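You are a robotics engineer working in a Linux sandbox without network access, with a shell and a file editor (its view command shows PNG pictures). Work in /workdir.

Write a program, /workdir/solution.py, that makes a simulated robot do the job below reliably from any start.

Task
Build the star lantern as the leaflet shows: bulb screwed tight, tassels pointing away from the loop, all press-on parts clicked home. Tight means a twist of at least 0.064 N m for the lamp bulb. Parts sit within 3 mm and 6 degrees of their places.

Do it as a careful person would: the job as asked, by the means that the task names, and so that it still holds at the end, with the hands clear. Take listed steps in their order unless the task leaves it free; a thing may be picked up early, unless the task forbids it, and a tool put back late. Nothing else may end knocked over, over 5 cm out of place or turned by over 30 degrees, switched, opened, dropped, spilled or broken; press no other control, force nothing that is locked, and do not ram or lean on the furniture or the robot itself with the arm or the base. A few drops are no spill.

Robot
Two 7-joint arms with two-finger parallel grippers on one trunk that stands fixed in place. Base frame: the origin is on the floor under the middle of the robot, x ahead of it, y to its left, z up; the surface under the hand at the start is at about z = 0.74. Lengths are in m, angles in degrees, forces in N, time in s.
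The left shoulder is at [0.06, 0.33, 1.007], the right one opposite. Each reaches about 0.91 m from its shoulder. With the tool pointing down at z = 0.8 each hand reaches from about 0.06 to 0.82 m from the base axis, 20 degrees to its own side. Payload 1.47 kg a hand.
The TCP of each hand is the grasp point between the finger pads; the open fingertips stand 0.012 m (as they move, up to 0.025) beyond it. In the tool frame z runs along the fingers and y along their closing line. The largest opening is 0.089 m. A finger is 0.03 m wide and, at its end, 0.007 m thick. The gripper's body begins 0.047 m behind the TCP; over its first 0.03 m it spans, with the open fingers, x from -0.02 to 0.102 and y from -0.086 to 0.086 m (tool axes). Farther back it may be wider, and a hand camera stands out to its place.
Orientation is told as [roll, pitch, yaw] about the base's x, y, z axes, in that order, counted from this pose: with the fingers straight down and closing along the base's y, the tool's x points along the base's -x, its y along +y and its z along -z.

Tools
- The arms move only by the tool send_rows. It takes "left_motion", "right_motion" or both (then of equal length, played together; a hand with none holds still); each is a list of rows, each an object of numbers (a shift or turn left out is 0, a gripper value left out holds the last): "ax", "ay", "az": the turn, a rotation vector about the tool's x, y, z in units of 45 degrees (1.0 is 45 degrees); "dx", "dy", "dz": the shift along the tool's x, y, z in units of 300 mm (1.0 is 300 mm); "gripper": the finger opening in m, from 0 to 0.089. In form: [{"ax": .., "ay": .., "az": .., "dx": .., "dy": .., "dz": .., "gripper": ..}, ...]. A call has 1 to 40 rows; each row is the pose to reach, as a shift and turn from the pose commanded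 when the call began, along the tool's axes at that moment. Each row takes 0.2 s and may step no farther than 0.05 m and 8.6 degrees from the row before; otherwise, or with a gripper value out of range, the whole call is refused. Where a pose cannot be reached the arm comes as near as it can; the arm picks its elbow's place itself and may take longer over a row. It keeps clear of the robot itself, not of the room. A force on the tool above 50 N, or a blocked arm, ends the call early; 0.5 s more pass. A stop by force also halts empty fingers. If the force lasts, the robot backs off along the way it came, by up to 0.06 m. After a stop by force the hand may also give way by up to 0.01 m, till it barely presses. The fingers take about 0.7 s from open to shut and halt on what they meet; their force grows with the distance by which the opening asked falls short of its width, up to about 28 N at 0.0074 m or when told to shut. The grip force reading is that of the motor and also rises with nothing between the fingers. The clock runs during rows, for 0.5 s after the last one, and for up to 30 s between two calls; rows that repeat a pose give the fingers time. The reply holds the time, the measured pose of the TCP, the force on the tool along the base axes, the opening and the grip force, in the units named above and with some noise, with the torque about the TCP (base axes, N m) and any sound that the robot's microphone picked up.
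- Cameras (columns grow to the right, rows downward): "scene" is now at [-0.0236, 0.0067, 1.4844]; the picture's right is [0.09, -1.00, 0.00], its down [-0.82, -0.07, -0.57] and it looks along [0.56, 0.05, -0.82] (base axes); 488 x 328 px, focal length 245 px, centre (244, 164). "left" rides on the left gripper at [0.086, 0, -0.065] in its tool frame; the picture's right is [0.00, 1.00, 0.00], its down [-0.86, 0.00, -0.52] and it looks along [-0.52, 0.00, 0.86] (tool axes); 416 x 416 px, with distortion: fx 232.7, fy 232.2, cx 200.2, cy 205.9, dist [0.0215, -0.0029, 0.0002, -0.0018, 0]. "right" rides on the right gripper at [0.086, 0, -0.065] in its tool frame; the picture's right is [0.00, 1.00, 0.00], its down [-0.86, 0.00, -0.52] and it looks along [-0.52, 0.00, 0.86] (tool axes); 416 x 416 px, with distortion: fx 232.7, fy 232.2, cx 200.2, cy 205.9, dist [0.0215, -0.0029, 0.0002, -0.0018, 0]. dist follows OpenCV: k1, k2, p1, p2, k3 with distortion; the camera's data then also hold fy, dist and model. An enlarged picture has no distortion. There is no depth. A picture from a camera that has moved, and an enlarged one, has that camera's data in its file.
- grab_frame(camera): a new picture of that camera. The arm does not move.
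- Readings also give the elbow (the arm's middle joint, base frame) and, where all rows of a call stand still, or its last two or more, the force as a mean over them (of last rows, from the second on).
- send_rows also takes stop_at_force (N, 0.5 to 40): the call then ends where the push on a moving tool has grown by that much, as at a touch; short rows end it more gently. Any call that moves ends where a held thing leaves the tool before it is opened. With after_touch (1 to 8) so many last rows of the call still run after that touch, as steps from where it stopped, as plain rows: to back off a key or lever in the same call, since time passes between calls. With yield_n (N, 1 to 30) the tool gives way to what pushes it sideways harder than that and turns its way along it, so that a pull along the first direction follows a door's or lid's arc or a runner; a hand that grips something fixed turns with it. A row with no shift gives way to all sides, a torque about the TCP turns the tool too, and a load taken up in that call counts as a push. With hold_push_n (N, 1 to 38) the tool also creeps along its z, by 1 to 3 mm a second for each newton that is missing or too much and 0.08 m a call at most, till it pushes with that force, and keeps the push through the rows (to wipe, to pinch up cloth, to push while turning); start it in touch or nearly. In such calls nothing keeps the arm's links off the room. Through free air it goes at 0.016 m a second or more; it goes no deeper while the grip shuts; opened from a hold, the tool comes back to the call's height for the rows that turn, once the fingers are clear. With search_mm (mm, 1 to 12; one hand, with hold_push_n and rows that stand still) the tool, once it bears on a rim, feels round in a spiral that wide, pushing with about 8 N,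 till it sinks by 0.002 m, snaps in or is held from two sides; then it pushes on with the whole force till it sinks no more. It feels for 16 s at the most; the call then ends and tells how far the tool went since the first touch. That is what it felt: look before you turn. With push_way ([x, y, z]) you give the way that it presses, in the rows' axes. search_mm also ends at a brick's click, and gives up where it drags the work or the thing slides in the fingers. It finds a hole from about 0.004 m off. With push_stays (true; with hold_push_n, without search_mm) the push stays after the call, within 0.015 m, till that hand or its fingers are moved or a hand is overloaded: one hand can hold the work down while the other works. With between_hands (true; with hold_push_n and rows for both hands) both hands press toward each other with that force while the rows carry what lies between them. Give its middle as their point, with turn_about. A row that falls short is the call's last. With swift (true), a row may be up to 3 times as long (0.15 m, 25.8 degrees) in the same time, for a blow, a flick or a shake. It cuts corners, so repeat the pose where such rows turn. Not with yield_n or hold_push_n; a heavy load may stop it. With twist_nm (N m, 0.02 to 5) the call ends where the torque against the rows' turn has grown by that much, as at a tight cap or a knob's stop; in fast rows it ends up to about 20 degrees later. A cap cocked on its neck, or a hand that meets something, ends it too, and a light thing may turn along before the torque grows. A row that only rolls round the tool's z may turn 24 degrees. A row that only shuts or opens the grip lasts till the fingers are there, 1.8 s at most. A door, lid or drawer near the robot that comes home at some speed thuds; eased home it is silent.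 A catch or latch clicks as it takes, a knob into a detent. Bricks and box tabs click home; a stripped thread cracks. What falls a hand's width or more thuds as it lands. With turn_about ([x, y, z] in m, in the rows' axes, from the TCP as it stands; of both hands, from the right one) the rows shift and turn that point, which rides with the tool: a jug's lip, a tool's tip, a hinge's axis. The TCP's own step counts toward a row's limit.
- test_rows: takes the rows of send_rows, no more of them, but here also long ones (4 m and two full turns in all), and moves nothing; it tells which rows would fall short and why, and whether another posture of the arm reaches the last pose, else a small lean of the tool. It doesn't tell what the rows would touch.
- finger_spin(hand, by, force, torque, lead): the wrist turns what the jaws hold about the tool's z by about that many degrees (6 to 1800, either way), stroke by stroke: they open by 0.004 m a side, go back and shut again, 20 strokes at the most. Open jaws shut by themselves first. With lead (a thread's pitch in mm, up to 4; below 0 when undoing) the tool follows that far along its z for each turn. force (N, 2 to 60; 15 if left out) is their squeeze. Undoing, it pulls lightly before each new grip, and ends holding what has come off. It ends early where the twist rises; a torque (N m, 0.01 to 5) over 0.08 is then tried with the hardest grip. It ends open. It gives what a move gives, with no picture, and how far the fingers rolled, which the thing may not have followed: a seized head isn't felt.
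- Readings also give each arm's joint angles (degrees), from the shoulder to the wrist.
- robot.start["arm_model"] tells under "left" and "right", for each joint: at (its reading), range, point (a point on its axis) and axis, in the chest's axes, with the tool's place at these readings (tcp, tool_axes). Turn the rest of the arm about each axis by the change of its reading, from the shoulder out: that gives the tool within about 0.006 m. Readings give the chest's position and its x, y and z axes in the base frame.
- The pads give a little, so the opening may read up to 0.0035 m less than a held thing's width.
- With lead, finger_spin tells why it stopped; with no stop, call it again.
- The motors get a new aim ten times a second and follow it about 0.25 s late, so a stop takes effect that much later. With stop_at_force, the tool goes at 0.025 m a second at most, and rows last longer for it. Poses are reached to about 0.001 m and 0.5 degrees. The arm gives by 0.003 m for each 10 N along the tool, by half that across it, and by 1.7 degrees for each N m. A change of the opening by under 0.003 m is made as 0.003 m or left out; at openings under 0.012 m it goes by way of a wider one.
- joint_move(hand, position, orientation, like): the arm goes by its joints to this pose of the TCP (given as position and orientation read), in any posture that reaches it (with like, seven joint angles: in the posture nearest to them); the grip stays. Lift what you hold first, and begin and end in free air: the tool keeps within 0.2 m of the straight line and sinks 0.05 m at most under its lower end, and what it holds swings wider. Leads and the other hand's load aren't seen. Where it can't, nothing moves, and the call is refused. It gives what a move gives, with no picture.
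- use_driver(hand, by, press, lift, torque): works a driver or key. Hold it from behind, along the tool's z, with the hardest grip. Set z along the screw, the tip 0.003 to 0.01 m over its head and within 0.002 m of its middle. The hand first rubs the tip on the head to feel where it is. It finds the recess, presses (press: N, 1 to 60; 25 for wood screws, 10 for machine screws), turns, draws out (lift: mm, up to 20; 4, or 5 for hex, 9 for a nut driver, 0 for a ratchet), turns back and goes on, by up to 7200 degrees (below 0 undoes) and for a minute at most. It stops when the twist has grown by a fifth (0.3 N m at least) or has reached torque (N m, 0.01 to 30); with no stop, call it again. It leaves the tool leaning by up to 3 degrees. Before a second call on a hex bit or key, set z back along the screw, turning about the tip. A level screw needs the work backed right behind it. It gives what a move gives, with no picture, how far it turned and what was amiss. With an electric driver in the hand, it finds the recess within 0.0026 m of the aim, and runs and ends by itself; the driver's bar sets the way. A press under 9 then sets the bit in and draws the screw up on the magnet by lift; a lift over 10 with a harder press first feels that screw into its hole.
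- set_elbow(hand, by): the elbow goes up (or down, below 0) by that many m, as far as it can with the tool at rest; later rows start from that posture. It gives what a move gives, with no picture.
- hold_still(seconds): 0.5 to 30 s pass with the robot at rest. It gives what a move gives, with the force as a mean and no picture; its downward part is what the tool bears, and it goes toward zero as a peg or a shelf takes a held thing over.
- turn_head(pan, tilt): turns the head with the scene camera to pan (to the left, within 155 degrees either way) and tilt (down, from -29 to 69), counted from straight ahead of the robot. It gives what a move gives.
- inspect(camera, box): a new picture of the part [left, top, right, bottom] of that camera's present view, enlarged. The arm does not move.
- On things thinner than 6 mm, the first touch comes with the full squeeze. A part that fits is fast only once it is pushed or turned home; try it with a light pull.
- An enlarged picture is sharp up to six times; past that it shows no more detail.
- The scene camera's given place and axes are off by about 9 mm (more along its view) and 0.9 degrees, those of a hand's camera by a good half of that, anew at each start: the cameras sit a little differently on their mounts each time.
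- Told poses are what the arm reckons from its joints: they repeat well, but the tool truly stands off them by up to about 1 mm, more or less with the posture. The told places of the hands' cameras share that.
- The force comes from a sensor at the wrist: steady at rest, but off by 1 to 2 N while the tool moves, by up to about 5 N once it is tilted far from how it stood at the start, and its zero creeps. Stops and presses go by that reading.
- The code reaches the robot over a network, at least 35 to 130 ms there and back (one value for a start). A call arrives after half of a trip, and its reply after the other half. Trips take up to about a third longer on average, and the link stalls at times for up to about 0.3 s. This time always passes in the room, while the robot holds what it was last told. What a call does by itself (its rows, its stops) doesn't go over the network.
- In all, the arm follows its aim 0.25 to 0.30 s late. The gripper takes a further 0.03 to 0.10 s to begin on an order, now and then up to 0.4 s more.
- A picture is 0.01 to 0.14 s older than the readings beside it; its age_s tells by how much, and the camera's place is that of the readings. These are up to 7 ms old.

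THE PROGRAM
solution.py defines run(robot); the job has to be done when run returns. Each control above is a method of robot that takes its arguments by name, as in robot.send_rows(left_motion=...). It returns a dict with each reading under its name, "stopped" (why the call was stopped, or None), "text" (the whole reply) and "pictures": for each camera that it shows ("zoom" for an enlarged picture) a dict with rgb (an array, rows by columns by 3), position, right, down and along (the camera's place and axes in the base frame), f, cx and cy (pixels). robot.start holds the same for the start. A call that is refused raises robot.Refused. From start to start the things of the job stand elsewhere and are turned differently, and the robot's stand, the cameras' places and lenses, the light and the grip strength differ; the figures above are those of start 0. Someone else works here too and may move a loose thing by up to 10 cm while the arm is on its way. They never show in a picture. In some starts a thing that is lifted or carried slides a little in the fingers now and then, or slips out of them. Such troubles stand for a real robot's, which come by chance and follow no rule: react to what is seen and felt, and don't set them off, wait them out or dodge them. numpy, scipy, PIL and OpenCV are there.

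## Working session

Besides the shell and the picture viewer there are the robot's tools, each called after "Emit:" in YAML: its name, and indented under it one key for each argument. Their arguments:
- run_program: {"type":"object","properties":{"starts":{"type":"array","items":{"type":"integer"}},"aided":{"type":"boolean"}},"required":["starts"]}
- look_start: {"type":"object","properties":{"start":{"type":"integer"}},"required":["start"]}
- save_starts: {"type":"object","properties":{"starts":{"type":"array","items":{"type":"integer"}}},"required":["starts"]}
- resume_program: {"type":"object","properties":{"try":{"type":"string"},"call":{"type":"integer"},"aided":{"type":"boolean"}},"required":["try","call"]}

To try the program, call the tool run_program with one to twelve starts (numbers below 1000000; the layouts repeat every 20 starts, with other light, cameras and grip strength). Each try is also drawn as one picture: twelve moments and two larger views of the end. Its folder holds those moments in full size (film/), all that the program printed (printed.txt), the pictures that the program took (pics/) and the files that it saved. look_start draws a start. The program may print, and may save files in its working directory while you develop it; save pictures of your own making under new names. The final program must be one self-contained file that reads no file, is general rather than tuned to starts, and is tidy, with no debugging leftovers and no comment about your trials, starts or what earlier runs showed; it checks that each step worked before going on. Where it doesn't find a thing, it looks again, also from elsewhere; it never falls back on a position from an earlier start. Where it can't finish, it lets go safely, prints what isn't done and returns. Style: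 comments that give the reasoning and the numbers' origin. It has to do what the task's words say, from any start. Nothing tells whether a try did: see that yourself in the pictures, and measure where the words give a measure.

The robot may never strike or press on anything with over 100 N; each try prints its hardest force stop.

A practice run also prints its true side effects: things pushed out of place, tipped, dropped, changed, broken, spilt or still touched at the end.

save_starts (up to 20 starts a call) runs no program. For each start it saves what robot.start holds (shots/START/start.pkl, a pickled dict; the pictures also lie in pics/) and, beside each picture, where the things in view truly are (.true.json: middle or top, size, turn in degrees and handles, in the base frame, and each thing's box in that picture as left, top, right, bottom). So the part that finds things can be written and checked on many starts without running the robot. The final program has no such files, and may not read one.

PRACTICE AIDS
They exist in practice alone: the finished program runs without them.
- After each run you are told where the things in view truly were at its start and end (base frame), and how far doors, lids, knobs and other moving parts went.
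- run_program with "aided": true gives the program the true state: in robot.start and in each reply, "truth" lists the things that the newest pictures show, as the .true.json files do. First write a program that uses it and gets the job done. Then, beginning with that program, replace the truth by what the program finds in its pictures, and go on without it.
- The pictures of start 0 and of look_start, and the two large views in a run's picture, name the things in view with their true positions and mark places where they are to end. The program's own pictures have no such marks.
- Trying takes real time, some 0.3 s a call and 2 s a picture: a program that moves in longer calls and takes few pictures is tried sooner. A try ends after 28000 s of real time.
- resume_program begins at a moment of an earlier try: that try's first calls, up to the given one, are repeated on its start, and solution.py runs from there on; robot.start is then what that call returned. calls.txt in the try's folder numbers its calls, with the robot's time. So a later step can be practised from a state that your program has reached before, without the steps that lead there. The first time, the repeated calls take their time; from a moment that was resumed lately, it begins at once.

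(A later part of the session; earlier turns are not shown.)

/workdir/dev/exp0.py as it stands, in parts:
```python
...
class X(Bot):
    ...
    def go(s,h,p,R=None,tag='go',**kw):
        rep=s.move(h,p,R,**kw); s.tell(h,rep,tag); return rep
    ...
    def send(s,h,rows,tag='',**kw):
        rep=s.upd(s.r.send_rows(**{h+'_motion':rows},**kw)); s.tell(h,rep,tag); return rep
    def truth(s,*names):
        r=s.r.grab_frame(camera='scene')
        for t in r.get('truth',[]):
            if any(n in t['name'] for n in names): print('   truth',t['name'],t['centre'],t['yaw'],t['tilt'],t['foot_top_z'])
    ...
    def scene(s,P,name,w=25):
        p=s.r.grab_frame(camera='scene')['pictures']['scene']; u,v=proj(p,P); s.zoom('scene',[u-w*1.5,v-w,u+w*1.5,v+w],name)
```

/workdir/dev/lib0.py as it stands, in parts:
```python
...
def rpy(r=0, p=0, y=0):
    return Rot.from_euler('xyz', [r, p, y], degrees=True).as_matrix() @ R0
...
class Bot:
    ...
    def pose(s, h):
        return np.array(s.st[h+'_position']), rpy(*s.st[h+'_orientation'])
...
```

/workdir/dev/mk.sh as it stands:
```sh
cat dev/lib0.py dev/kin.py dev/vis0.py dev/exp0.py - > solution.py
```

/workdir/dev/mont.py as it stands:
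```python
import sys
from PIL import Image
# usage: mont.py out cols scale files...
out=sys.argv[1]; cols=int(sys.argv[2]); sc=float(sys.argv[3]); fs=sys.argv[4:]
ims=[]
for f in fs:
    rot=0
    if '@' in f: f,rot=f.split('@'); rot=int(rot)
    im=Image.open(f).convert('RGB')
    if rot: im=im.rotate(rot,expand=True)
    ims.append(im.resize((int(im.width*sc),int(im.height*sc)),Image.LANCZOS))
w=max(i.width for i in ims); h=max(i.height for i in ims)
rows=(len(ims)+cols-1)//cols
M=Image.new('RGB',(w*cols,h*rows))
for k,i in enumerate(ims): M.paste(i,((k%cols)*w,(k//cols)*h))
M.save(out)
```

Emit:
resume_program:
  try: "runs/015_start0"
  call: 56
  aided: true

```text
start 0: the program ran to its end; ended at 170 s after 36 calls; force stops 0; side effects: star shade is still touched; picture: runs/016_start0/film.png
truly, at the start (base frame, m): lantern back middle [0.529, 0.1, 0.766], turned -90.0 degrees; star slat middle [0.49, 0.31, 0.757], turned 4.0 degrees; star slat middle [0.51, 0.364, 0.757], turned -1.0 degrees; star slat middle [0.487, 0.415, 0.757], turned 0.0 degrees; star slat middle [0.475, 0.458, 0.757], turned -5.0 degrees; star slat middle [0.449, 0.521, 0.757], turned -5.0 degrees; spacer bead middle [0.642, -0.13, 0.749], turned -30.0 degrees; rosette middle [0.338, 0.037, 0.75], turned -17.0 degrees; rosette middle [0.448, -0.099, 0.748], turned -77.0 degrees; rosette middle [0.594, -0.211, 0.748], turned -70.0 degrees; rosette middle [0.446, -0.164, 0.748], turned 123.0 degrees; rosette middle [0.534, -0.336, 0.748], turned 105.0 degrees; lamp bulb middle [0.364, -0.147, 0.752], turned 95.0 degrees; lamp shade middle [0.675, -0.239, 0.764], turned -62.0 degrees; centre star middle [0.462, -0.232, 0.747], turned 11.0 degrees; tassel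 middle [0.312, -0.089, 0.75], turned 170.0 degrees
truly, at the end (base frame, m): lantern back middle [0.529, 0.101, 0.766], turned -90.0 degrees; star slat middle [0.49, 0.31, 0.757], turned 4.0 degrees; star slat middle [0.51, 0.364, 0.757], turned -1.0 degrees; star slat middle [0.487, 0.415, 0.757], turned 0.0 degrees; star slat middle [0.475, 0.458, 0.757], turned -5.0 degrees; star slat middle [0.449, 0.521, 0.757], turned -5.0 degrees; spacer bead middle [0.642, -0.13, 0.749], turned -30.0 degrees; rosette middle [0.338, 0.037, 0.75], turned -17.0 degrees; rosette middle [0.448, -0.099, 0.748], turned -77.0 degrees; rosette middle [0.446, -0.164, 0.748], turned 123.0 degrees; rosette middle [0.534, -0.336, 0.748], turned 105.0 degrees; lamp shade middle [0.519, 0.102, 0.788], turned -84.0 degrees; centre star middle [0.462, -0.232, 0.747], turned 11.0 degrees; tassel middle [0.312, -0.089, 0.75], turned 170.0 degrees; tassel middle [0.335, -0.416, 0.749], turned -123.0 degrees; leaflet middle [0.838, 0.152, 0.873], turned -86.0 degrees
t
    > stopped in row 6 (right hand): the force on the tool changed by as much as was asked; the commanded pose now lies on the row's line, as far along as the tool got
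   truth lantern back [0.529, 0.101, 0.766] -90.0 0 [0.742, 0.789]
   truth lamp shade [0.518, 0.104, 0.789] -84.0 0 [0.757, 0.82]
go 160.3 [0.5184, 0.0881, 0.8066] [-0.1, 65.0, -85.1] F [-0.6, 0.5, -1.1] T [0.11, -0.08, -0.05] gap 0.0463 27.6 None
go 161.1 [0.5213, 0.0849, 0.8048] [1.0, 65.1, -84.1] F [-0.7, 0.7, -1.1] T [0.08, -0.08, -0.05] gap 0.0463 28.1 None
insert (1.5, 0) 162.9 [0.5211, 0.0855, 0.7971] [-0.2, 65.0, -85.2] F [-0.7, 0.4, -0.3] T [0.07, -0.09, -0.06] gap 0.0463 27.5 stopped in row 6 (right hand): the force on the tool changed by as much as was asked; the commanded pose now lies on the row's line, as far along as the tool got
    > stopped in row 6 (right hand): the force on the tool changed by as much as was asked; the commanded pose now lies on the row's line, as far along as the tool got
   truth lantern back [0.529, 0.101, 0.766] -90.0 0 [0.742, 0.789]
   truth lamp shade [0.52, 0.101, 0.788] -84.0 0 [0.757, 0.82]
go 163.8 [0.5208, 0.0851, 0.8073] [-0.2, 65.0, -85.2] F [-0.7, 0.5, -1.3] T [0.12, -0.09, -0.07] gap 0.0463 27.2 None
go 164.6 [0.5199, 0.0853, 0.804] [-0.2, 65.1, -85.2] F [-0.9, 0.5, -0.8] T [0.07, -0.1, -0.08] gap 0.0463 27.7 None
insert (0, 0) 166.5 [0.5197, 0.0854, 0.7974] [0.7, 65.1, -84.4] F [-1.0, 0.5, 0.1] T [0.08, -0.06, -0.04] gap 0.0463 27.2 stopped in row 7 (right hand): the force on the tool changed by as much as was asked; the commanded pose now lies on the row's line, as far along as the tool got
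    > stopped in row 7 (right hand): the force on the tool changed by as much as was asked; the commanded pose now lies on the row's line, as far along as the tool got
   truth lantern back [0.529, 0.101, 0.766] -90.0 0 [0.742, 0.789]
   truth lamp shade [0.519, 0.101, 0.789] -84.0 0 [0.757, 0.82]
go 167.5 [0.5191, 0.0852, 0.807] [-0.5, 64.5, -85.5] F [-0.6, 0.7, -1.2] T [0.11, -0.08, -0.04] gap 0.0463 27.4 None
insert 169.7 [0.5198, 0.086, 0.7972] [0.2, 65.1, -84.8] F [-0.7, 0.3, 0.0] T [0.06, -0.06, -0.03] gap 0.0463 27.6 stopped in row 7 (right hand): the force on the tool changed by as much as was asked; the commanded pose now lies on the row's line, as far along as the tool got
    > stopped in row 7 (right hand): the force on the tool changed by as much as was asked; the commanded pose now lies on the row's line, as far along as the tool got
```

```bash
cd /workdir; R=runs/016_start0;python3 dev/mont.py pics/m.png 5 0.8 $R/{a,b,c,d,e}.png; tail -5 $R/calls.txt; sed -i 's/if not l.startswith((.clock.,/if not l.startswith(("stopped in","clock",/; s/t\[h+._grip_force.\],rep\[.stopped.\])/t[h+"_grip_force"],str(rep["stopped"])[:90])/' dev/exp0.py; bash dev/mk.sh <<'EOF'
def run(robot):
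    b=X(robot); h='right'
    p,R=b.pose(h); w=[float(v) for v in R.T@-UP]
    for F in (8,15,25,36):
        rep=b.send(h,[{}]*10,f'push {F}',hold_push_n=F,push_way=w); b.truth('shade','back')
        if 'click' in rep['text']: break
    else:
        rep=b.send(h,[{}]*10,f'search',hold_push_n=36,push_way=w,search_mm=4); b.truth('shade','back')
    print([k for k in rep if not k.startswith(('left','right'))])
EOF
```

```text
88 167.5 s send_rows
89 169.7 s send_rows
90 169.8 s inspect
91 169.9 s grab_frame
92 170.0 s inspect
```

Emit:
resume_program:
  try: "runs/016_start0"
  call: 89
  aided: true

```text
start 0: the program ran to its end; ended at 197 s after 10 calls; force stops 0; side effects: star back is still touched; star shade is still touched; picture: runs/017_start0/film.png
truly, at the start (base frame, m): lantern back middle [0.529, 0.1, 0.766], turned -90.0 degrees; star slat middle [0.49, 0.31, 0.757], turned 4.0 degrees; star slat middle [0.51, 0.364, 0.757], turned -1.0 degrees; star slat middle [0.487, 0.415, 0.757], turned 0.0 degrees; star slat middle [0.475, 0.458, 0.757], turned -5.0 degrees; star slat middle [0.449, 0.521, 0.757], turned -5.0 degrees; spacer bead middle [0.642, -0.13, 0.749], turned -30.0 degrees; rosette middle [0.338, 0.037, 0.75], turned -17.0 degrees; rosette middle [0.448, -0.099, 0.748], turned -77.0 degrees; rosette middle [0.594, -0.211, 0.748], turned -70.0 degrees; rosette middle [0.446, -0.164, 0.748], turned 123.0 degrees; rosette middle [0.534, -0.336, 0.748], turned 105.0 degrees; lamp bulb middle [0.364, -0.147, 0.752], turned 95.0 degrees; lamp shade middle [0.675, -0.239, 0.764], turned -62.0 degrees; centre star middle [0.462, -0.232, 0.747], turned 11.0 degrees; tassel middle [0.312, -0.089, 0.75],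 turned 170.0 degrees
truly, at the end (base frame, m): lantern back middle [0.532, 0.099, 0.766], turned -90.0 degrees; star slat middle [0.49, 0.31, 0.757], turned 4.0 degrees; star slat middle [0.51, 0.364, 0.757], turned -1.0 degrees; star slat middle [0.487, 0.415, 0.757], turned 0.0 degrees; star slat middle [0.475, 0.458, 0.757], turned -5.0 degrees; star slat middle [0.449, 0.521, 0.757], turned -5.0 degrees; spacer bead middle [0.642, -0.13, 0.749], turned -30.0 degrees; rosette middle [0.338, 0.037, 0.75], turned -17.0 degrees; rosette middle [0.448, -0.099, 0.748], turned -77.0 degrees; rosette middle [0.594, -0.211, 0.748], turned -70.0 degrees; rosette middle [0.446, -0.164, 0.748], turned 123.0 degrees; rosette middle [0.534, -0.336, 0.748], turned 105.0 degrees; lamp bulb middle [0.521, 0.099, 0.774], turned -158.0 degrees; lamp shade middle [0.52, 0.099, 0.783], turned -88.0 degrees; centre star middle [0.462, -0.232, 0.747], turned 11.0 degrees; tassel middle [0.312, -0.089, 0.75], turned 170.0 degrees
push 8 172.2 [0.5206, 0.0864, 0.7968] [0.4, 65.7, -84.3] F [-1.7, -1.0, 7.2] T [0.33, 0.04, -0.01] gap 0.0456 27.0 None
   truth lantern back [0.529, 0.101, 0.766] -90.0 0 [0.742, 0.789]
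   truth lamp shade [0.519, 0.102, 0.789] -85.0 3 [0.757, 0.822]
push 15 174.8 [0.5208, 0.0864, 0.7965] [0.5, 66.2, -84.1] F [-1.9, -3.5, 15.3] T [0.45, 0.18, 0.06] gap 0.0456 27.2 None
   truth lantern back [0.529, 0.101, 0.766] -90.0 0 [0.742, 0.789]
   truth lamp shade [0.52, 0.102, 0.789] -85.0 2 [0.757, 0.822]
push 25 177.5 [0.5218, 0.0868, 0.7955] [-0.3, 66.7, -84.6] F [-4.2, -7.2, 25.8] T [0.57, 0.52, 0.19] gap 0.0461 27.0 None
   truth lantern back [0.529, 0.101, 0.766] -90.0 0 [0.742, 0.789]
   truth lamp shade [0.521, 0.102, 0.789] -84.0 1 [0.756, 0.821]
push 36 180.1 [0.5227, 0.0888, 0.7786] [0.7, 66.4, -84.0] F [-0.7, -1.3, 23.8] T [0.34, 0.18, 0.04] gap 0.0456 27.3 None
   truth lantern back [0.529, 0.101, 0.766] -90.0 0 [0.742, 0.789]
   truth lamp shade [0.522, 0.103, 0.788] -84.0 0 [0.757, 0.82]
search 197.1 [0.5205, 0.0853, 0.7728] [3.4, 66.7, -85.1] F [-0.6, -0.6, 1.0] T [0.08, -0.05, -0.04] gap 0.0456 27.0 stopped in row 10 (right hand): it sank and bears again, or is held from two sides; the co
    > the right tool went since the first touch: [-0.0022, -0.0033, -0.0058]
   truth lantern back [0.532, 0.099, 0.766] -90.0 0 [0.742, 0.789]
   truth lamp shade [0.52, 0.099, 0.783] -88.0 2 [0.751, 0.816]
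['stopped', 'text', 'clock', 'the right tool went since the first touch', 'chest position', 'chest axes', 'head pan, tilt', 'stopped in row 10 (right hand)', 'truth', 'pictures']
```

View /workdir/pics/m.png

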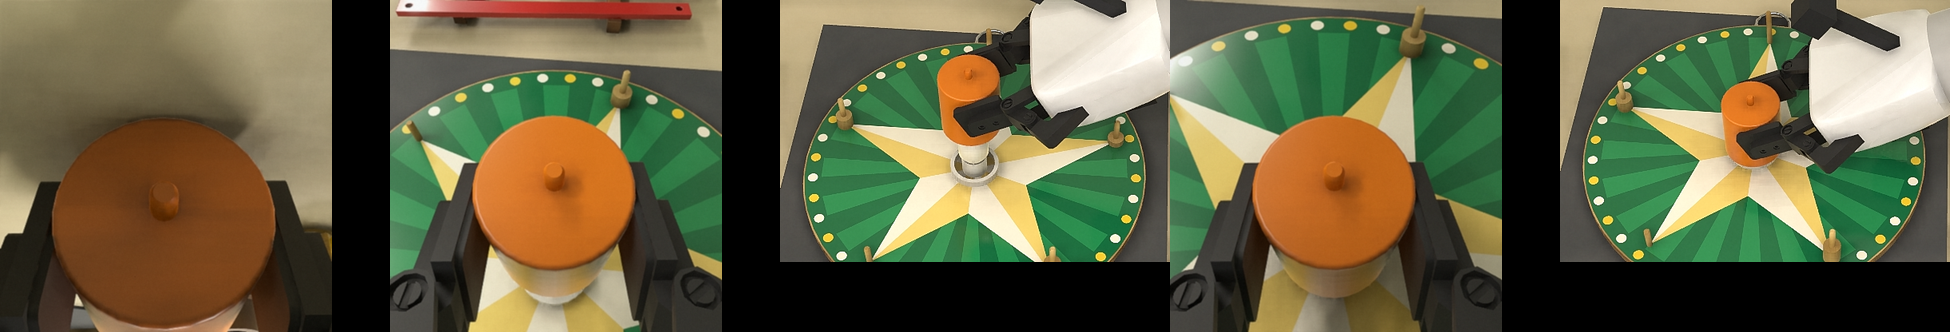

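```bash
cd /workdir; tail -3 runs/017_start0/calls.txt; bash dev/mk.sh <<'EOF'
def run(robot):
    b=X(robot); h='right'
    b.send(h,[{'gripper':0.066}],'open'); b.truth('shade','back')
    p,R=b.pose(h); b.go(h,p+UP*0.10-R[:,2]*0.02,R)
    s=np.array([0.521,0.099,0.75]); R=rpy(0,0,275)
    b.go(h,s+UP*0.11,R,grip=0.016); b.go(h,s+UP*0.085,R);
    b.go(h,s+UP*0.07,R,'touch',step=0.002,stop_at_force=3); b.truth('shade','back')
    for F in (8,15,25,36):
        rep=b.send(h,[{}]*6,f'push {F}',hold_push_n=F); b.truth('shade','back')
        if 'click' in rep['text']: print(rep['text'],[k for k in rep]); break
    b.go(h,s+UP*0.12,R); b.truth('shade','back'); b.scene(s+UP*0.03,'e',20)
EOF
```

```text
97 180.2 s grab_frame
98 197.1 s send_rows
99 197.1 s grab_frame
```

Emit:
resume_program:
  try: "runs/017_start0"
  call: 98
  aided: true

```text
start 0: the program ran to its end; ended at 214 s after 19 calls; force stops 0; side effects: none; picture: runs/018_start0/film.png
truly, at the start (base frame, m): lantern back middle [0.529, 0.1, 0.766], turned -90.0 degrees; star slat middle [0.49, 0.31, 0.757], turned 4.0 degrees; star slat middle [0.51, 0.364, 0.757], turned -1.0 degrees; star slat middle [0.487, 0.415, 0.757], turned 0.0 degrees; star slat middle [0.475, 0.458, 0.757], turned -5.0 degrees; star slat middle [0.449, 0.521, 0.757], turned -5.0 degrees; spacer bead middle [0.642, -0.13, 0.749], turned -30.0 degrees; rosette middle [0.338, 0.037, 0.75], turned -17.0 degrees; rosette middle [0.448, -0.099, 0.748], turned -77.0 degrees; rosette middle [0.594, -0.211, 0.748], turned -70.0 degrees; rosette middle [0.446, -0.164, 0.748], turned 123.0 degrees; rosette middle [0.534, -0.336, 0.748], turned 105.0 degrees; lamp bulb middle [0.364, -0.147, 0.752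], turned 95.0 degrees; lamp shade middle [0.675, -0.239, 0.764], turned -62.0 degrees; centre star middle [0.462, -0.232, 0.747], turned 11.0 degrees; tassel middle [0.312, -0.089, 0.75], turned 170.0 degrees
truly, at the end (base frame, m): lantern back middle [0.53, 0.099, 0.766], turned -90.0 degrees; star slat middle [0.49, 0.31, 0.757], turned 4.0 degrees; star slat middle [0.51, 0.364, 0.757], turned -1.0 degrees; star slat middle [0.487, 0.415, 0.757], turned 0.0 degrees; star slat middle [0.475, 0.458, 0.757], turned -5.0 degrees; star slat middle [0.449, 0.521, 0.757], turned -5.0 degrees; rosette middle [0.338, 0.037, 0.75], turned -17.0 degrees; rosette middle [0.448, -0.099, 0.748], turned -77.0 degrees; rosette middle [0.594, -0.211, 0.748], turned -70.0 degrees; rosette middle [0.446, -0.164, 0.748], turned 123.0 degrees; rosette middle [0.534, -0.336, 0.748], turned 105.0 degrees; lamp shade middle [0.519, 0.099, 0.782], turned -88.0 degrees; centre star middle [0.462, -0.232, 0.747], turned 11.0 degrees; tassel middle [0.312, -0.089, 0.75], turned 170.0 degrees; tassel middle [0.335, -0.416, 0.749], turned -123.0 degrees; leaflet middle [0.838, 0.152, 0.873], turned -86.0 degrees
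open 198.0 [0.5204, 0.0855, 0.7727] [3.5, 66.7, -85.0] F [-0.8, 0.6, -0.9] T [0.1, -0.1, -0.09] gap 0.0659 0.1 None
   truth lantern back [0.532, 0.099, 0.766] -90.0 0 [0.742, 0.789]
   truth lamp shade [0.521, 0.1, 0.783] -88.0 0 [0.751, 0.814]
go 199.3 [0.5202, 0.0677, 0.8802] [3.3, 66.6, -85.3] F [-0.8, 0.5, -1.0] T [0.12, -0.1, -0.07] gap 0.0659 0.1 None
go 201.8 [0.522, 0.0988, 0.8599] [0.1, 0.0, -85.0] F [-0.4, -0.2, 0.0] T [0.03, -0.07, -0.01] gap 0.0155 0.0 None
go 202.8 [0.5205, 0.0989, 0.8346] [0.1, 0.1, -85.0] F [-0.5, 0.0, -0.6] T [-0.01, -0.08, 0.0] gap 0.0155 0.1 None
touch 204.2 [0.5207, 0.0988, 0.8313] [0.1, 0.1, -85.0] F [-0.3, 0.0, 0.4] T [0.01, -0.07, 0.0] gap 0.0155 0.0 stopped in row 4 (right hand): the force on the tool changed by as much as was asked; the 
   truth lantern back [0.532, 0.099, 0.766] -90.0 0 [0.742, 0.789]
   truth lamp shade [0.521, 0.1, 0.783] -88.0 0 [0.751, 0.814]
push 8 206.0 [0.5216, 0.0994, 0.8311] [0.2, 0.1, -85.0] F [-2.5, -2.3, 8.8] T [-0.18, 0.09, 0.0] gap 0.0155 0.3 None
   truth lantern back [0.532, 0.099, 0.766] -90.0 0 [0.742, 0.789]
   truth lamp shade [0.522, 0.1, 0.783] -88.0 0 [0.751, 0.815]
push 15 207.8 [0.5225, 0.0998, 0.8306] [0.3, 0.1, -85.0] F [-3.7, -3.5, 15.0] T [-0.24, 0.15, 0.0] gap 0.016 0.9 None
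   truth lantern back [0.532, 0.099, 0.766] -90.0 0 [0.742, 0.789]
   truth lamp shade [0.522, 0.1, 0.782] -88.0 1 [0.75, 0.815]
push 25 210.2 [0.524, 0.1002, 0.8297] [0.3, 0.2, -85.0] F [-4.7, -6.2, 22.7] T [-0.26, 0.24, 0.01] gap 0.0168 0.9 None
    > heard: snap
   truth lantern back [0.532, 0.099, 0.766] -90.0 0 [0.742, 0.789]
   truth lamp shade [0.521, 0.099, 0.782] -88.0 0 [0.75, 0.813]
push 36 212.7 [0.5245, 0.1006, 0.8298] [0.6, 0.3, -85.2] F [-10.4, -12.3, 37.4] T [-0.48, 0.31, 0.03] gap 0.0136 8.6 None
   truth lantern back [0.532, 0.1, 0.766] -90.0 0 [0.742, 0.789]
   truth lamp shade [0.521, 0.1, 0.782] -88.0 0 [0.75, 0.813]
go 214.1 [0.5181, 0.0972, 0.8437] [-0.7, -0.3, -84.9] F [-0.3, 0.1, -0.2] T [-0.01, -0.06, 0.0] gap 0.0155 0.0 None
   truth lantern back [0.53, 0.099, 0.766] -90.0 0 [0.742, 0.789]
   truth lamp shade [0.519, 0.099, 0.782] -88.0 0 [0.75, 0.813]
```

```bash
cd /workdir; ls; ls dev runs; wc -l dev/*.py
```

```text
dev
pics
runs
shots
solution.py
start0
dev:
ba.py
exp0.py
kin.py
kin_test.py
lib0.py
meas.py
meas2.py
mk.sh
mont.py
obs.pkl
ov.py
starts.py
t.py
vis0.py
x.pkl

runs:
002_start0
003_start0
005_start0
006_start0
007_start3
007_start7
007_start9
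008_start0
009_start0
010_start0
011_start0
012_start0
013_start0
014_start0
015_start0
016_start0
017_start0
018_start0
   54 dev/ba.py
   34 dev/exp0.py
   35 dev/kin.py
   21 dev/kin_test.py
   54 dev/lib0.py
   33 dev/meas.py
    9 dev/meas2.py
   16 dev/mont.py
   25 dev/ov.py
   12 dev/starts.py
    8 dev/t.py
   99 dev/vis0.py
  400 total
```

```bash
cd /workdir/dev; cat lib0.py kin.py vis0.py exp0.py mk.sh
```

```text
import numpy as np, pickle, json, time
from PIL import Image
from scipy.spatial.transform import Rotation as Rot
R0 = np.diag([-1.0, 1.0, -1.0])
def rpy(r=0, p=0, y=0):
    return Rot.from_euler('xyz', [r, p, y], degrees=True).as_matrix() @ R0
def to_rpy(R):
    return Rot.from_matrix(R @ R0).as_euler('xyz', degrees=True)
class Bot:
    def __init__(s, robot):
        s.r = robot; s.st = dict(robot.start); s.n=0
    def upd(s, rep):
        s.st.update({k:v for k,v in rep.items()}); return rep
    def pose(s, h):
        return np.array(s.st[h+'_position']), rpy(*s.st[h+'_orientation'])
    def rows(s, h, way, grip=None, step=0.045, turn=8.0):
        p0, Ra = s.pose(h); out=[]; p, R = p0, Ra
        for q, Q in way:
            q=np.array(q,float)
            Q = R if Q is None else Q
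            w = Rot.from_matrix(R.T@Q).as_rotvec()
            n = max(1,int(np.ceil(max(np.linalg.norm(q-p)/step, np.degrees(np.linalg.norm(w))/turn))))
            for k in range(1,n+1):
                pp = p+(q-p)*k/n; RR = R@Rot.from_rotvec(w*k/n).as_matrix()
                d = Ra.T@(pp-p0)/0.3; a = np.degrees(Rot.from_matrix(Ra.T@RR).as_rotvec())/45
                row=dict(zip(('dx','dy','dz','ax','ay','az'),map(float,[*d,*a])))
                if grip is not None: row['gripper']=grip
                out.append(row)
            p,R=q,Q
        return out
    def move(s, h, p, R=None, grip=None, step=0.045, turn=8.0, **kw):
        while True:
            rows = s.rows(h, [(p,R)], grip, step, turn)
            rep = s.upd(s.r.send_rows(**{h+'_motion':rows[:20 if len(rows)>22 else 40]}, **kw))
            if rep['stopped'] or len(rows)<=22: break
        return rep
    def grip(s,h,g):
        return s.upd(s.r.send_rows(**{h+'_motion':[{'gripper':g}]}))
    def save(s, pic, name):
        Image.fromarray(pic['rgb']).save(name+'.png'); pickle.dump(pic,open(name+'.pkl','wb'))
    def zoom(s, cam, box, name):
        p = s.r.inspect(camera=cam, box=[int(b) for b in box])['pictures']['zoom']; s.save(p,name); return p
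    def frame(s, cam, name):
        rep = s.r.grab_frame(camera=cam); p=rep['pictures'][cam]; s.save(p,name); return p
    def say(s,h,tag=''):
        t=s.st; print(tag, t['clock'], t[h+'_position'], t[h+'_orientation'], 'F',t[h+'_wrist_force'],'T',t[h+'_torque'],'gap',t[h+'_finger_gap'],t[h+'_grip_force'],'q',t[h+'_joint angles'], t['stopped'])
def proj(pic,P):
    d=np.asarray(P)-pic['position']; z=d@pic['along']
    return np.array([pic['cx']+pic['f']*(d@pic['right'])/z, pic['cy']+pic.get('fy',pic['f'])*(d@pic['down'])/z])
def campose(target, dist, yaw=0, pitch=0):
    """TCP pose whose camera looks at target from dist."""
    R=rpy(0,pitch,yaw); al=R@np.array([-0.518,0,0.855])
    c=np.array(target)-al*dist
    return c-R@np.array([0.086,0,-0.065]), R
def rot(axis, deg):
    return Rot.from_rotvec(np.radians(deg) * np.asarray(axis, float)).as_matrix()
class Chain:
    def __init__(s, model, chest):
        s.at = np.array(model['at']); s.range = np.array(model['range'])
        ax = np.array(model['axis']); s.axis = ax / np.linalg.norm(ax, axis=1)[:, None]
        s.point = np.array(model['point']) + chest; s.tcp = np.array(model['tcp']) + chest
        s.R = Rot.from_matrix(np.array(model['tool_axes']).T).as_matrix()
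        s.K = np.array([np.cross(np.eye(3), a) for a in s.axis]); s.KK = s.K @ s.K
        s.sign = np.sign(s.axis[0][2])
    def fk(s, q):
        a = np.radians(q - s.at)[:, None, None]
        Q = np.eye(3) + np.sin(a) * s.K + (1 - np.cos(a)) * s.KK
        R, t = np.eye(3), np.zeros(3); pts = np.empty((7, 3)); axs = np.empty((7, 3))
        for i in range(7):
            pts[i] = R @ s.point[i] + t; axs[i] = R @ s.axis[i]
            R = R @ Q[i]; t = pts[i] - R @ s.point[i]
        return R @ s.tcp + t, R @ s.R, pts, axs
    def ik(s, p, R, q):
        q = np.array(q, float); free = [0, 1, 3, 4, 5, 6]
        for _ in range(40):
            t, Q, pts, axs = s.fk(q)
            e = np.r_[p - t, 0.2 * Rot.from_matrix(R @ Q.T).as_rotvec()]
            if np.linalg.norm(e) < 1e-4:
                return (q + 180) % 360 - 180
            J = np.c_[np.cross(axs, t - pts), 0.2 * axs].T[:, free]
            d = np.degrees(np.linalg.solve(J.T @ J + 1e-5 * np.eye(6), J.T @ e))
            q[free] += d * min(1, 25 / np.abs(d).max())
    def natural(s, p, R, sw=0):
        w = p - 0.247 * R[:, 2] - s.point[0]
        az = np.degrees(np.arctan2(w[1], w[0]))
        q = np.array([s.sign * az - sw, 0, sw, 130, 0, 50, 0.0])
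        best = min((np.linalg.norm(s.fk(q + [0,0,0,0,0,0,a])[1] - R), a) for a in range(-180, 180, 30))
        q[6] = best[1]
        return s.ik(p, R, q)
import cv2
from scipy.spatial import ConvexHull
from scipy.optimize import least_squares
MM = 0.001
def frame(p=(0, 0, 0), R=np.eye(3)):
    T = np.eye(4); T[:3, :3] = R; T[:3, 3] = p
    return T
def apply(T, P):
    return np.asarray(P) @ T[:3, :3].T + T[:3, 3]
inv = np.linalg.inv
def ring(r, z, n=24, x=0, y=0):
    a = np.arange(n) * 2 * np.pi / n
    return np.c_[x + r * np.cos(a), y + r * np.sin(a), np.full(n, z)] * MM
def lathe(*profile, x=0, y=0):
    return np.vstack([ring(r, z, x=x, y=y) for r, z in profile])
def box(x, y, z):
    return np.array([(a, b, c) for a in x for b in y for c in z]) * MM
def star(n, outer, inner, z0, z1):
    h = np.pi / n
    kite = [(0, 0), (inner, -h), (outer, 0), (inner, h)]
    return [np.array([(r * np.cos(a + 2 * h * k), r * np.sin(a + 2 * h * k), z) for r, a in kite for z in (z0, z1)]) * MM for k in range(n)]
class Shape:
    def __init__(self, *pieces):
        self.pieces = pieces; self.planes = []; rows = []
        for k, V in enumerate(pieces):
            hull = ConvexHull(V); eq = hull.equations
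            self.planes.append(np.unique(eq.round(7), axis=0))
            for s, (corners, others) in enumerate(zip(hull.simplices, hull.neighbors)):
                for i, o in enumerate(others):
                    if o > s and eq[s, :3] @ eq[o, :3] < 0.9999:
                        a, b = V[np.delete(corners, i)]
                        length = np.linalg.norm(b - a); n = int(np.ceil(length / 0.0012))
                        rows += [np.r_[a + (b - a) * t, (b - a) / length, eq[s, :3], eq[o, :3], k] for t in (np.arange(n) + 0.5) / n]
        rows = np.array(rows)
        self.P, self.along, self.n1, self.n2, self.piece = rows[:, :3], rows[:, 3:6], rows[:, 6:9], rows[:, 9:12], rows[:, 12]
        self.sharp = (self.n1 * self.n2).sum(1) < 0.5
    def hides(self, P, eye, piece=None):
        hidden = np.zeros(len(P), bool)
        for k, eq in enumerate(self.planes):
            d0 = P @ eq[:, :3].T + eq[:, 3] - 5e-5; slope = (eye - P) @ eq[:, :3].T
            t = -d0 / np.where(np.abs(slope) < 1e-12, 1e-12, slope)
            enter = np.where(slope < 0, t, 0).max(1).clip(0); leave = np.where(slope >= 0, t, 1).min(1)
            hidden |= (enter < leave) & (piece != k)
        return hidden
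    def outline(self, eye):
        f1, f2 = ((eye - self.P) * self.n1).sum(1) > 0, ((eye - self.P) * self.n2).sum(1) > 0
        i = np.flatnonzero((f1 != f2) | (f1 & self.sharp))
        i = i[~self.hides(self.P[i], eye, self.piece[i])]
        return self.P[i], self.along[i]
class View:
    def __init__(self, pic, mount=np.zeros(6)):
        self.rgb = pic['rgb'].astype(np.float32); self.f = pic['f']; self.c = np.array([pic['cx'], pic['cy']]) - 0.5
        self.told = frame(pic['position'], Rot.from_matrix(np.c_[pic['right'], pic['down'], pic['along']]).as_matrix())
        self.T = self.told @ nudge(mount)
    def project(self, P):
        d = (P - self.T[:3, 3]) @ self.T[:3, :3]
        return self.c + self.f * d[..., :2] / d[..., 2:]
    def sample(self, uv):
        uv = uv.astype(np.float32)
        return cv2.remap(self.rgb, uv[..., 0], uv[..., 1], cv2.INTER_CUBIC, borderMode=cv2.BORDER_REPLICATE)
    def ground(self, uv, z):
        d = np.c_[(np.reshape(uv,(-1,2)) - self.c) / self.f, np.ones(np.size(uv)//2)] @ self.T[:3, :3].T
        return self.T[:3, 3] + d * ((z - self.T[2, 3]) / d[:, 2:])
def nudge(x):
    return frame(x[:3], Rot.from_rotvec(x[3:]).as_matrix())
def edges(view, shape, T, reach):
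    P, along = shape.outline(apply(inv(T), view.T[:3, 3]))
    uv = view.project(apply(T, P)); t = view.project(apply(T, P + 1e-4 * along)) - uv
    ok = (uv > 3).all(1) & (uv < np.array(view.rgb.shape[1::-1]) - 4).all(1)
    P, uv, t = P[ok], uv[ok], t[ok] / np.linalg.norm(t[ok], axis=1)[:, None]
    n = t[:, ::-1] * [1, -1]
    s = np.arange(-reach - 2, reach + 2.1, 0.5)
    prof = sum(view.sample(uv[:, None] + n[:, None] * s[:, None] + k * t[:, None]) for k in (-1, 0, 1)) / 3
    g = np.linalg.norm(prof[:, 3:] - prof[:, :-3], axis=2); s = (s[3:] + s[:-3]) / 2
    peak = (g[:, 1:-1] > g[:, 2:]) & (g[:, 1:-1] >= g[:, :-2])
    i = (np.sqrt(g[:, 1:-1]) * peak * np.exp(-(s[1:-1] / reach) ** 2)).argmax(1) + 1; r = np.arange(len(i))
    a, b, c = g[r, i - 1], g[r, i], g[r, i + 1]
    off = s[i] + 0.25 * np.clip((a - c) / (a - 2 * b + c - 1e-9), -1, 1)
    return P, n, uv + n * off[:, None], np.clip((b - 4) / 12, 0, 1) * peak[r, i - 1]
def fit(views, shape, T, sigma, reaches=(10, 6, 4, 3, 2)):
    sigma = np.array(sigma, float); x = np.zeros(6)
    for reach in reaches:
        E = [edges(v, shape, T @ nudge(x * sigma), reach) for v in views]
        def miss(x):
            U = T @ nudge(x * sigma)
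            return np.concatenate([((v.project(apply(U, P)) - q) * n).sum(1) for v, (P, n, q, _) in zip(views, E)])
        w0 = np.concatenate([e[3] for e in E])
        for _ in range(4):
            r = miss(x); J = np.array([miss(x + 1e-3 * e) - r for e in np.eye(6)]).T / 1e-3
            w = w0 / (1 + (r / (0.25 * reach)) ** 2) ** 2 / (0.5*reach) ** 2
            x = x - np.linalg.solve(J.T @ (J * w[:, None]) + np.eye(6), J.T @ (w * r) + x)
    return T @ nudge(x * sigma), float(np.mean(w0 * np.exp(-(miss(x) / 1.2) ** 2)))
def draw(view, items, sc=2):
    im = cv2.resize(view.rgb.astype(np.uint8), None, fx=sc, fy=sc, interpolation=cv2.INTER_CUBIC)
    for shape, T in items:
        P, _ = shape.outline(apply(inv(T), view.T[:3, 3]))
        for u, v in view.project(apply(T, P)):
            if abs(u)<5000 and abs(v)<5000: cv2.circle(im, (int(((u + .5) * sc - .5) * 16), int(((v + .5) * sc - .5) * 16)), 12, (0, 255, 255), -1, cv2.LINE_AA, 4)
    return im
Z=(0,0,1); UP=np.array([0,0,1.])
def tip(g): return .012+np.sqrt(.055**2-(.035465-(.0889-g)/2)**2)-.04204
class X(Bot):
    def __init__(s,robot):
        super().__init__(robot)
        m=pickle.load(open('/workdir/shots/0/start.pkl','rb'))['arm_model']
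        s.C={h:Chain(m[h],np.array([0,0,1.007])) for h in ('left','right')}
        if 'left_position' not in s.st: s.upd(robot.hold_still(seconds=0.5))
    def jm(s,h,p,R):
        c=s.C[h]; best=None
        for sw in (0,20,-20,40,-40,60,-60):
            q=c.natural(np.array(p),R,sw)
            if q is None: continue
            m=np.minimum(q-c.range[:,0],c.range[:,1]-q).min()
            sc=min(m,25)-abs(sw)*0.1
            if best is None or sc>best[0]: best=(sc,q)
        rep=s.upd(s.r.joint_move(hand=h,position=[float(x) for x in p],orientation=[float(x) for x in to_rpy(R)],like=[float(x) for x in best[1]]))
        s.say(h,'jm'); return rep
    def go(s,h,p,R=None,tag='go',**kw):
        rep=s.move(h,p,R,**kw); s.tell(h,rep,tag); return rep
    def tell(s,h,rep,tag):
        t=s.st; print(tag,t['clock'],t[h+'_position'],t[h+'_orientation'],'F',t[h+'_wrist_force'],'T',t[h+'_torque'],'gap',t[h+'_finger_gap'],t[h+"_grip_force"],str(rep["stopped"])[:90])
        for l in rep['text'].split('\n'):
            if not l.startswith(("stopped in","clock",'left_','right_','chest','head','left joints','right joints')): print('    >',l)
    def send(s,h,rows,tag='',**kw):
        rep=s.upd(s.r.send_rows(**{h+'_motion':rows},**kw)); s.tell(h,rep,tag); return rep
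    def truth(s,*names):
        r=s.r.grab_frame(camera='scene')
        for t in r.get('truth',[]):
            if any(n in t['name'] for n in names): print('   truth',t['name'],t['centre'],t['yaw'],t['tilt'],t['foot_top_z'])
    def hand(s,h,name):
        s.zoom(h,[120,150,280,310],name)
    def scene(s,P,name,w=25):
        p=s.r.grab_frame(camera='scene')['pictures']['scene']; u,v=proj(p,P); s.zoom('scene',[u-w*1.5,v-w,u+w*1.5,v+w],name)
cat dev/lib0.py dev/kin.py dev/vis0.py dev/exp0.py - > solution.py
```

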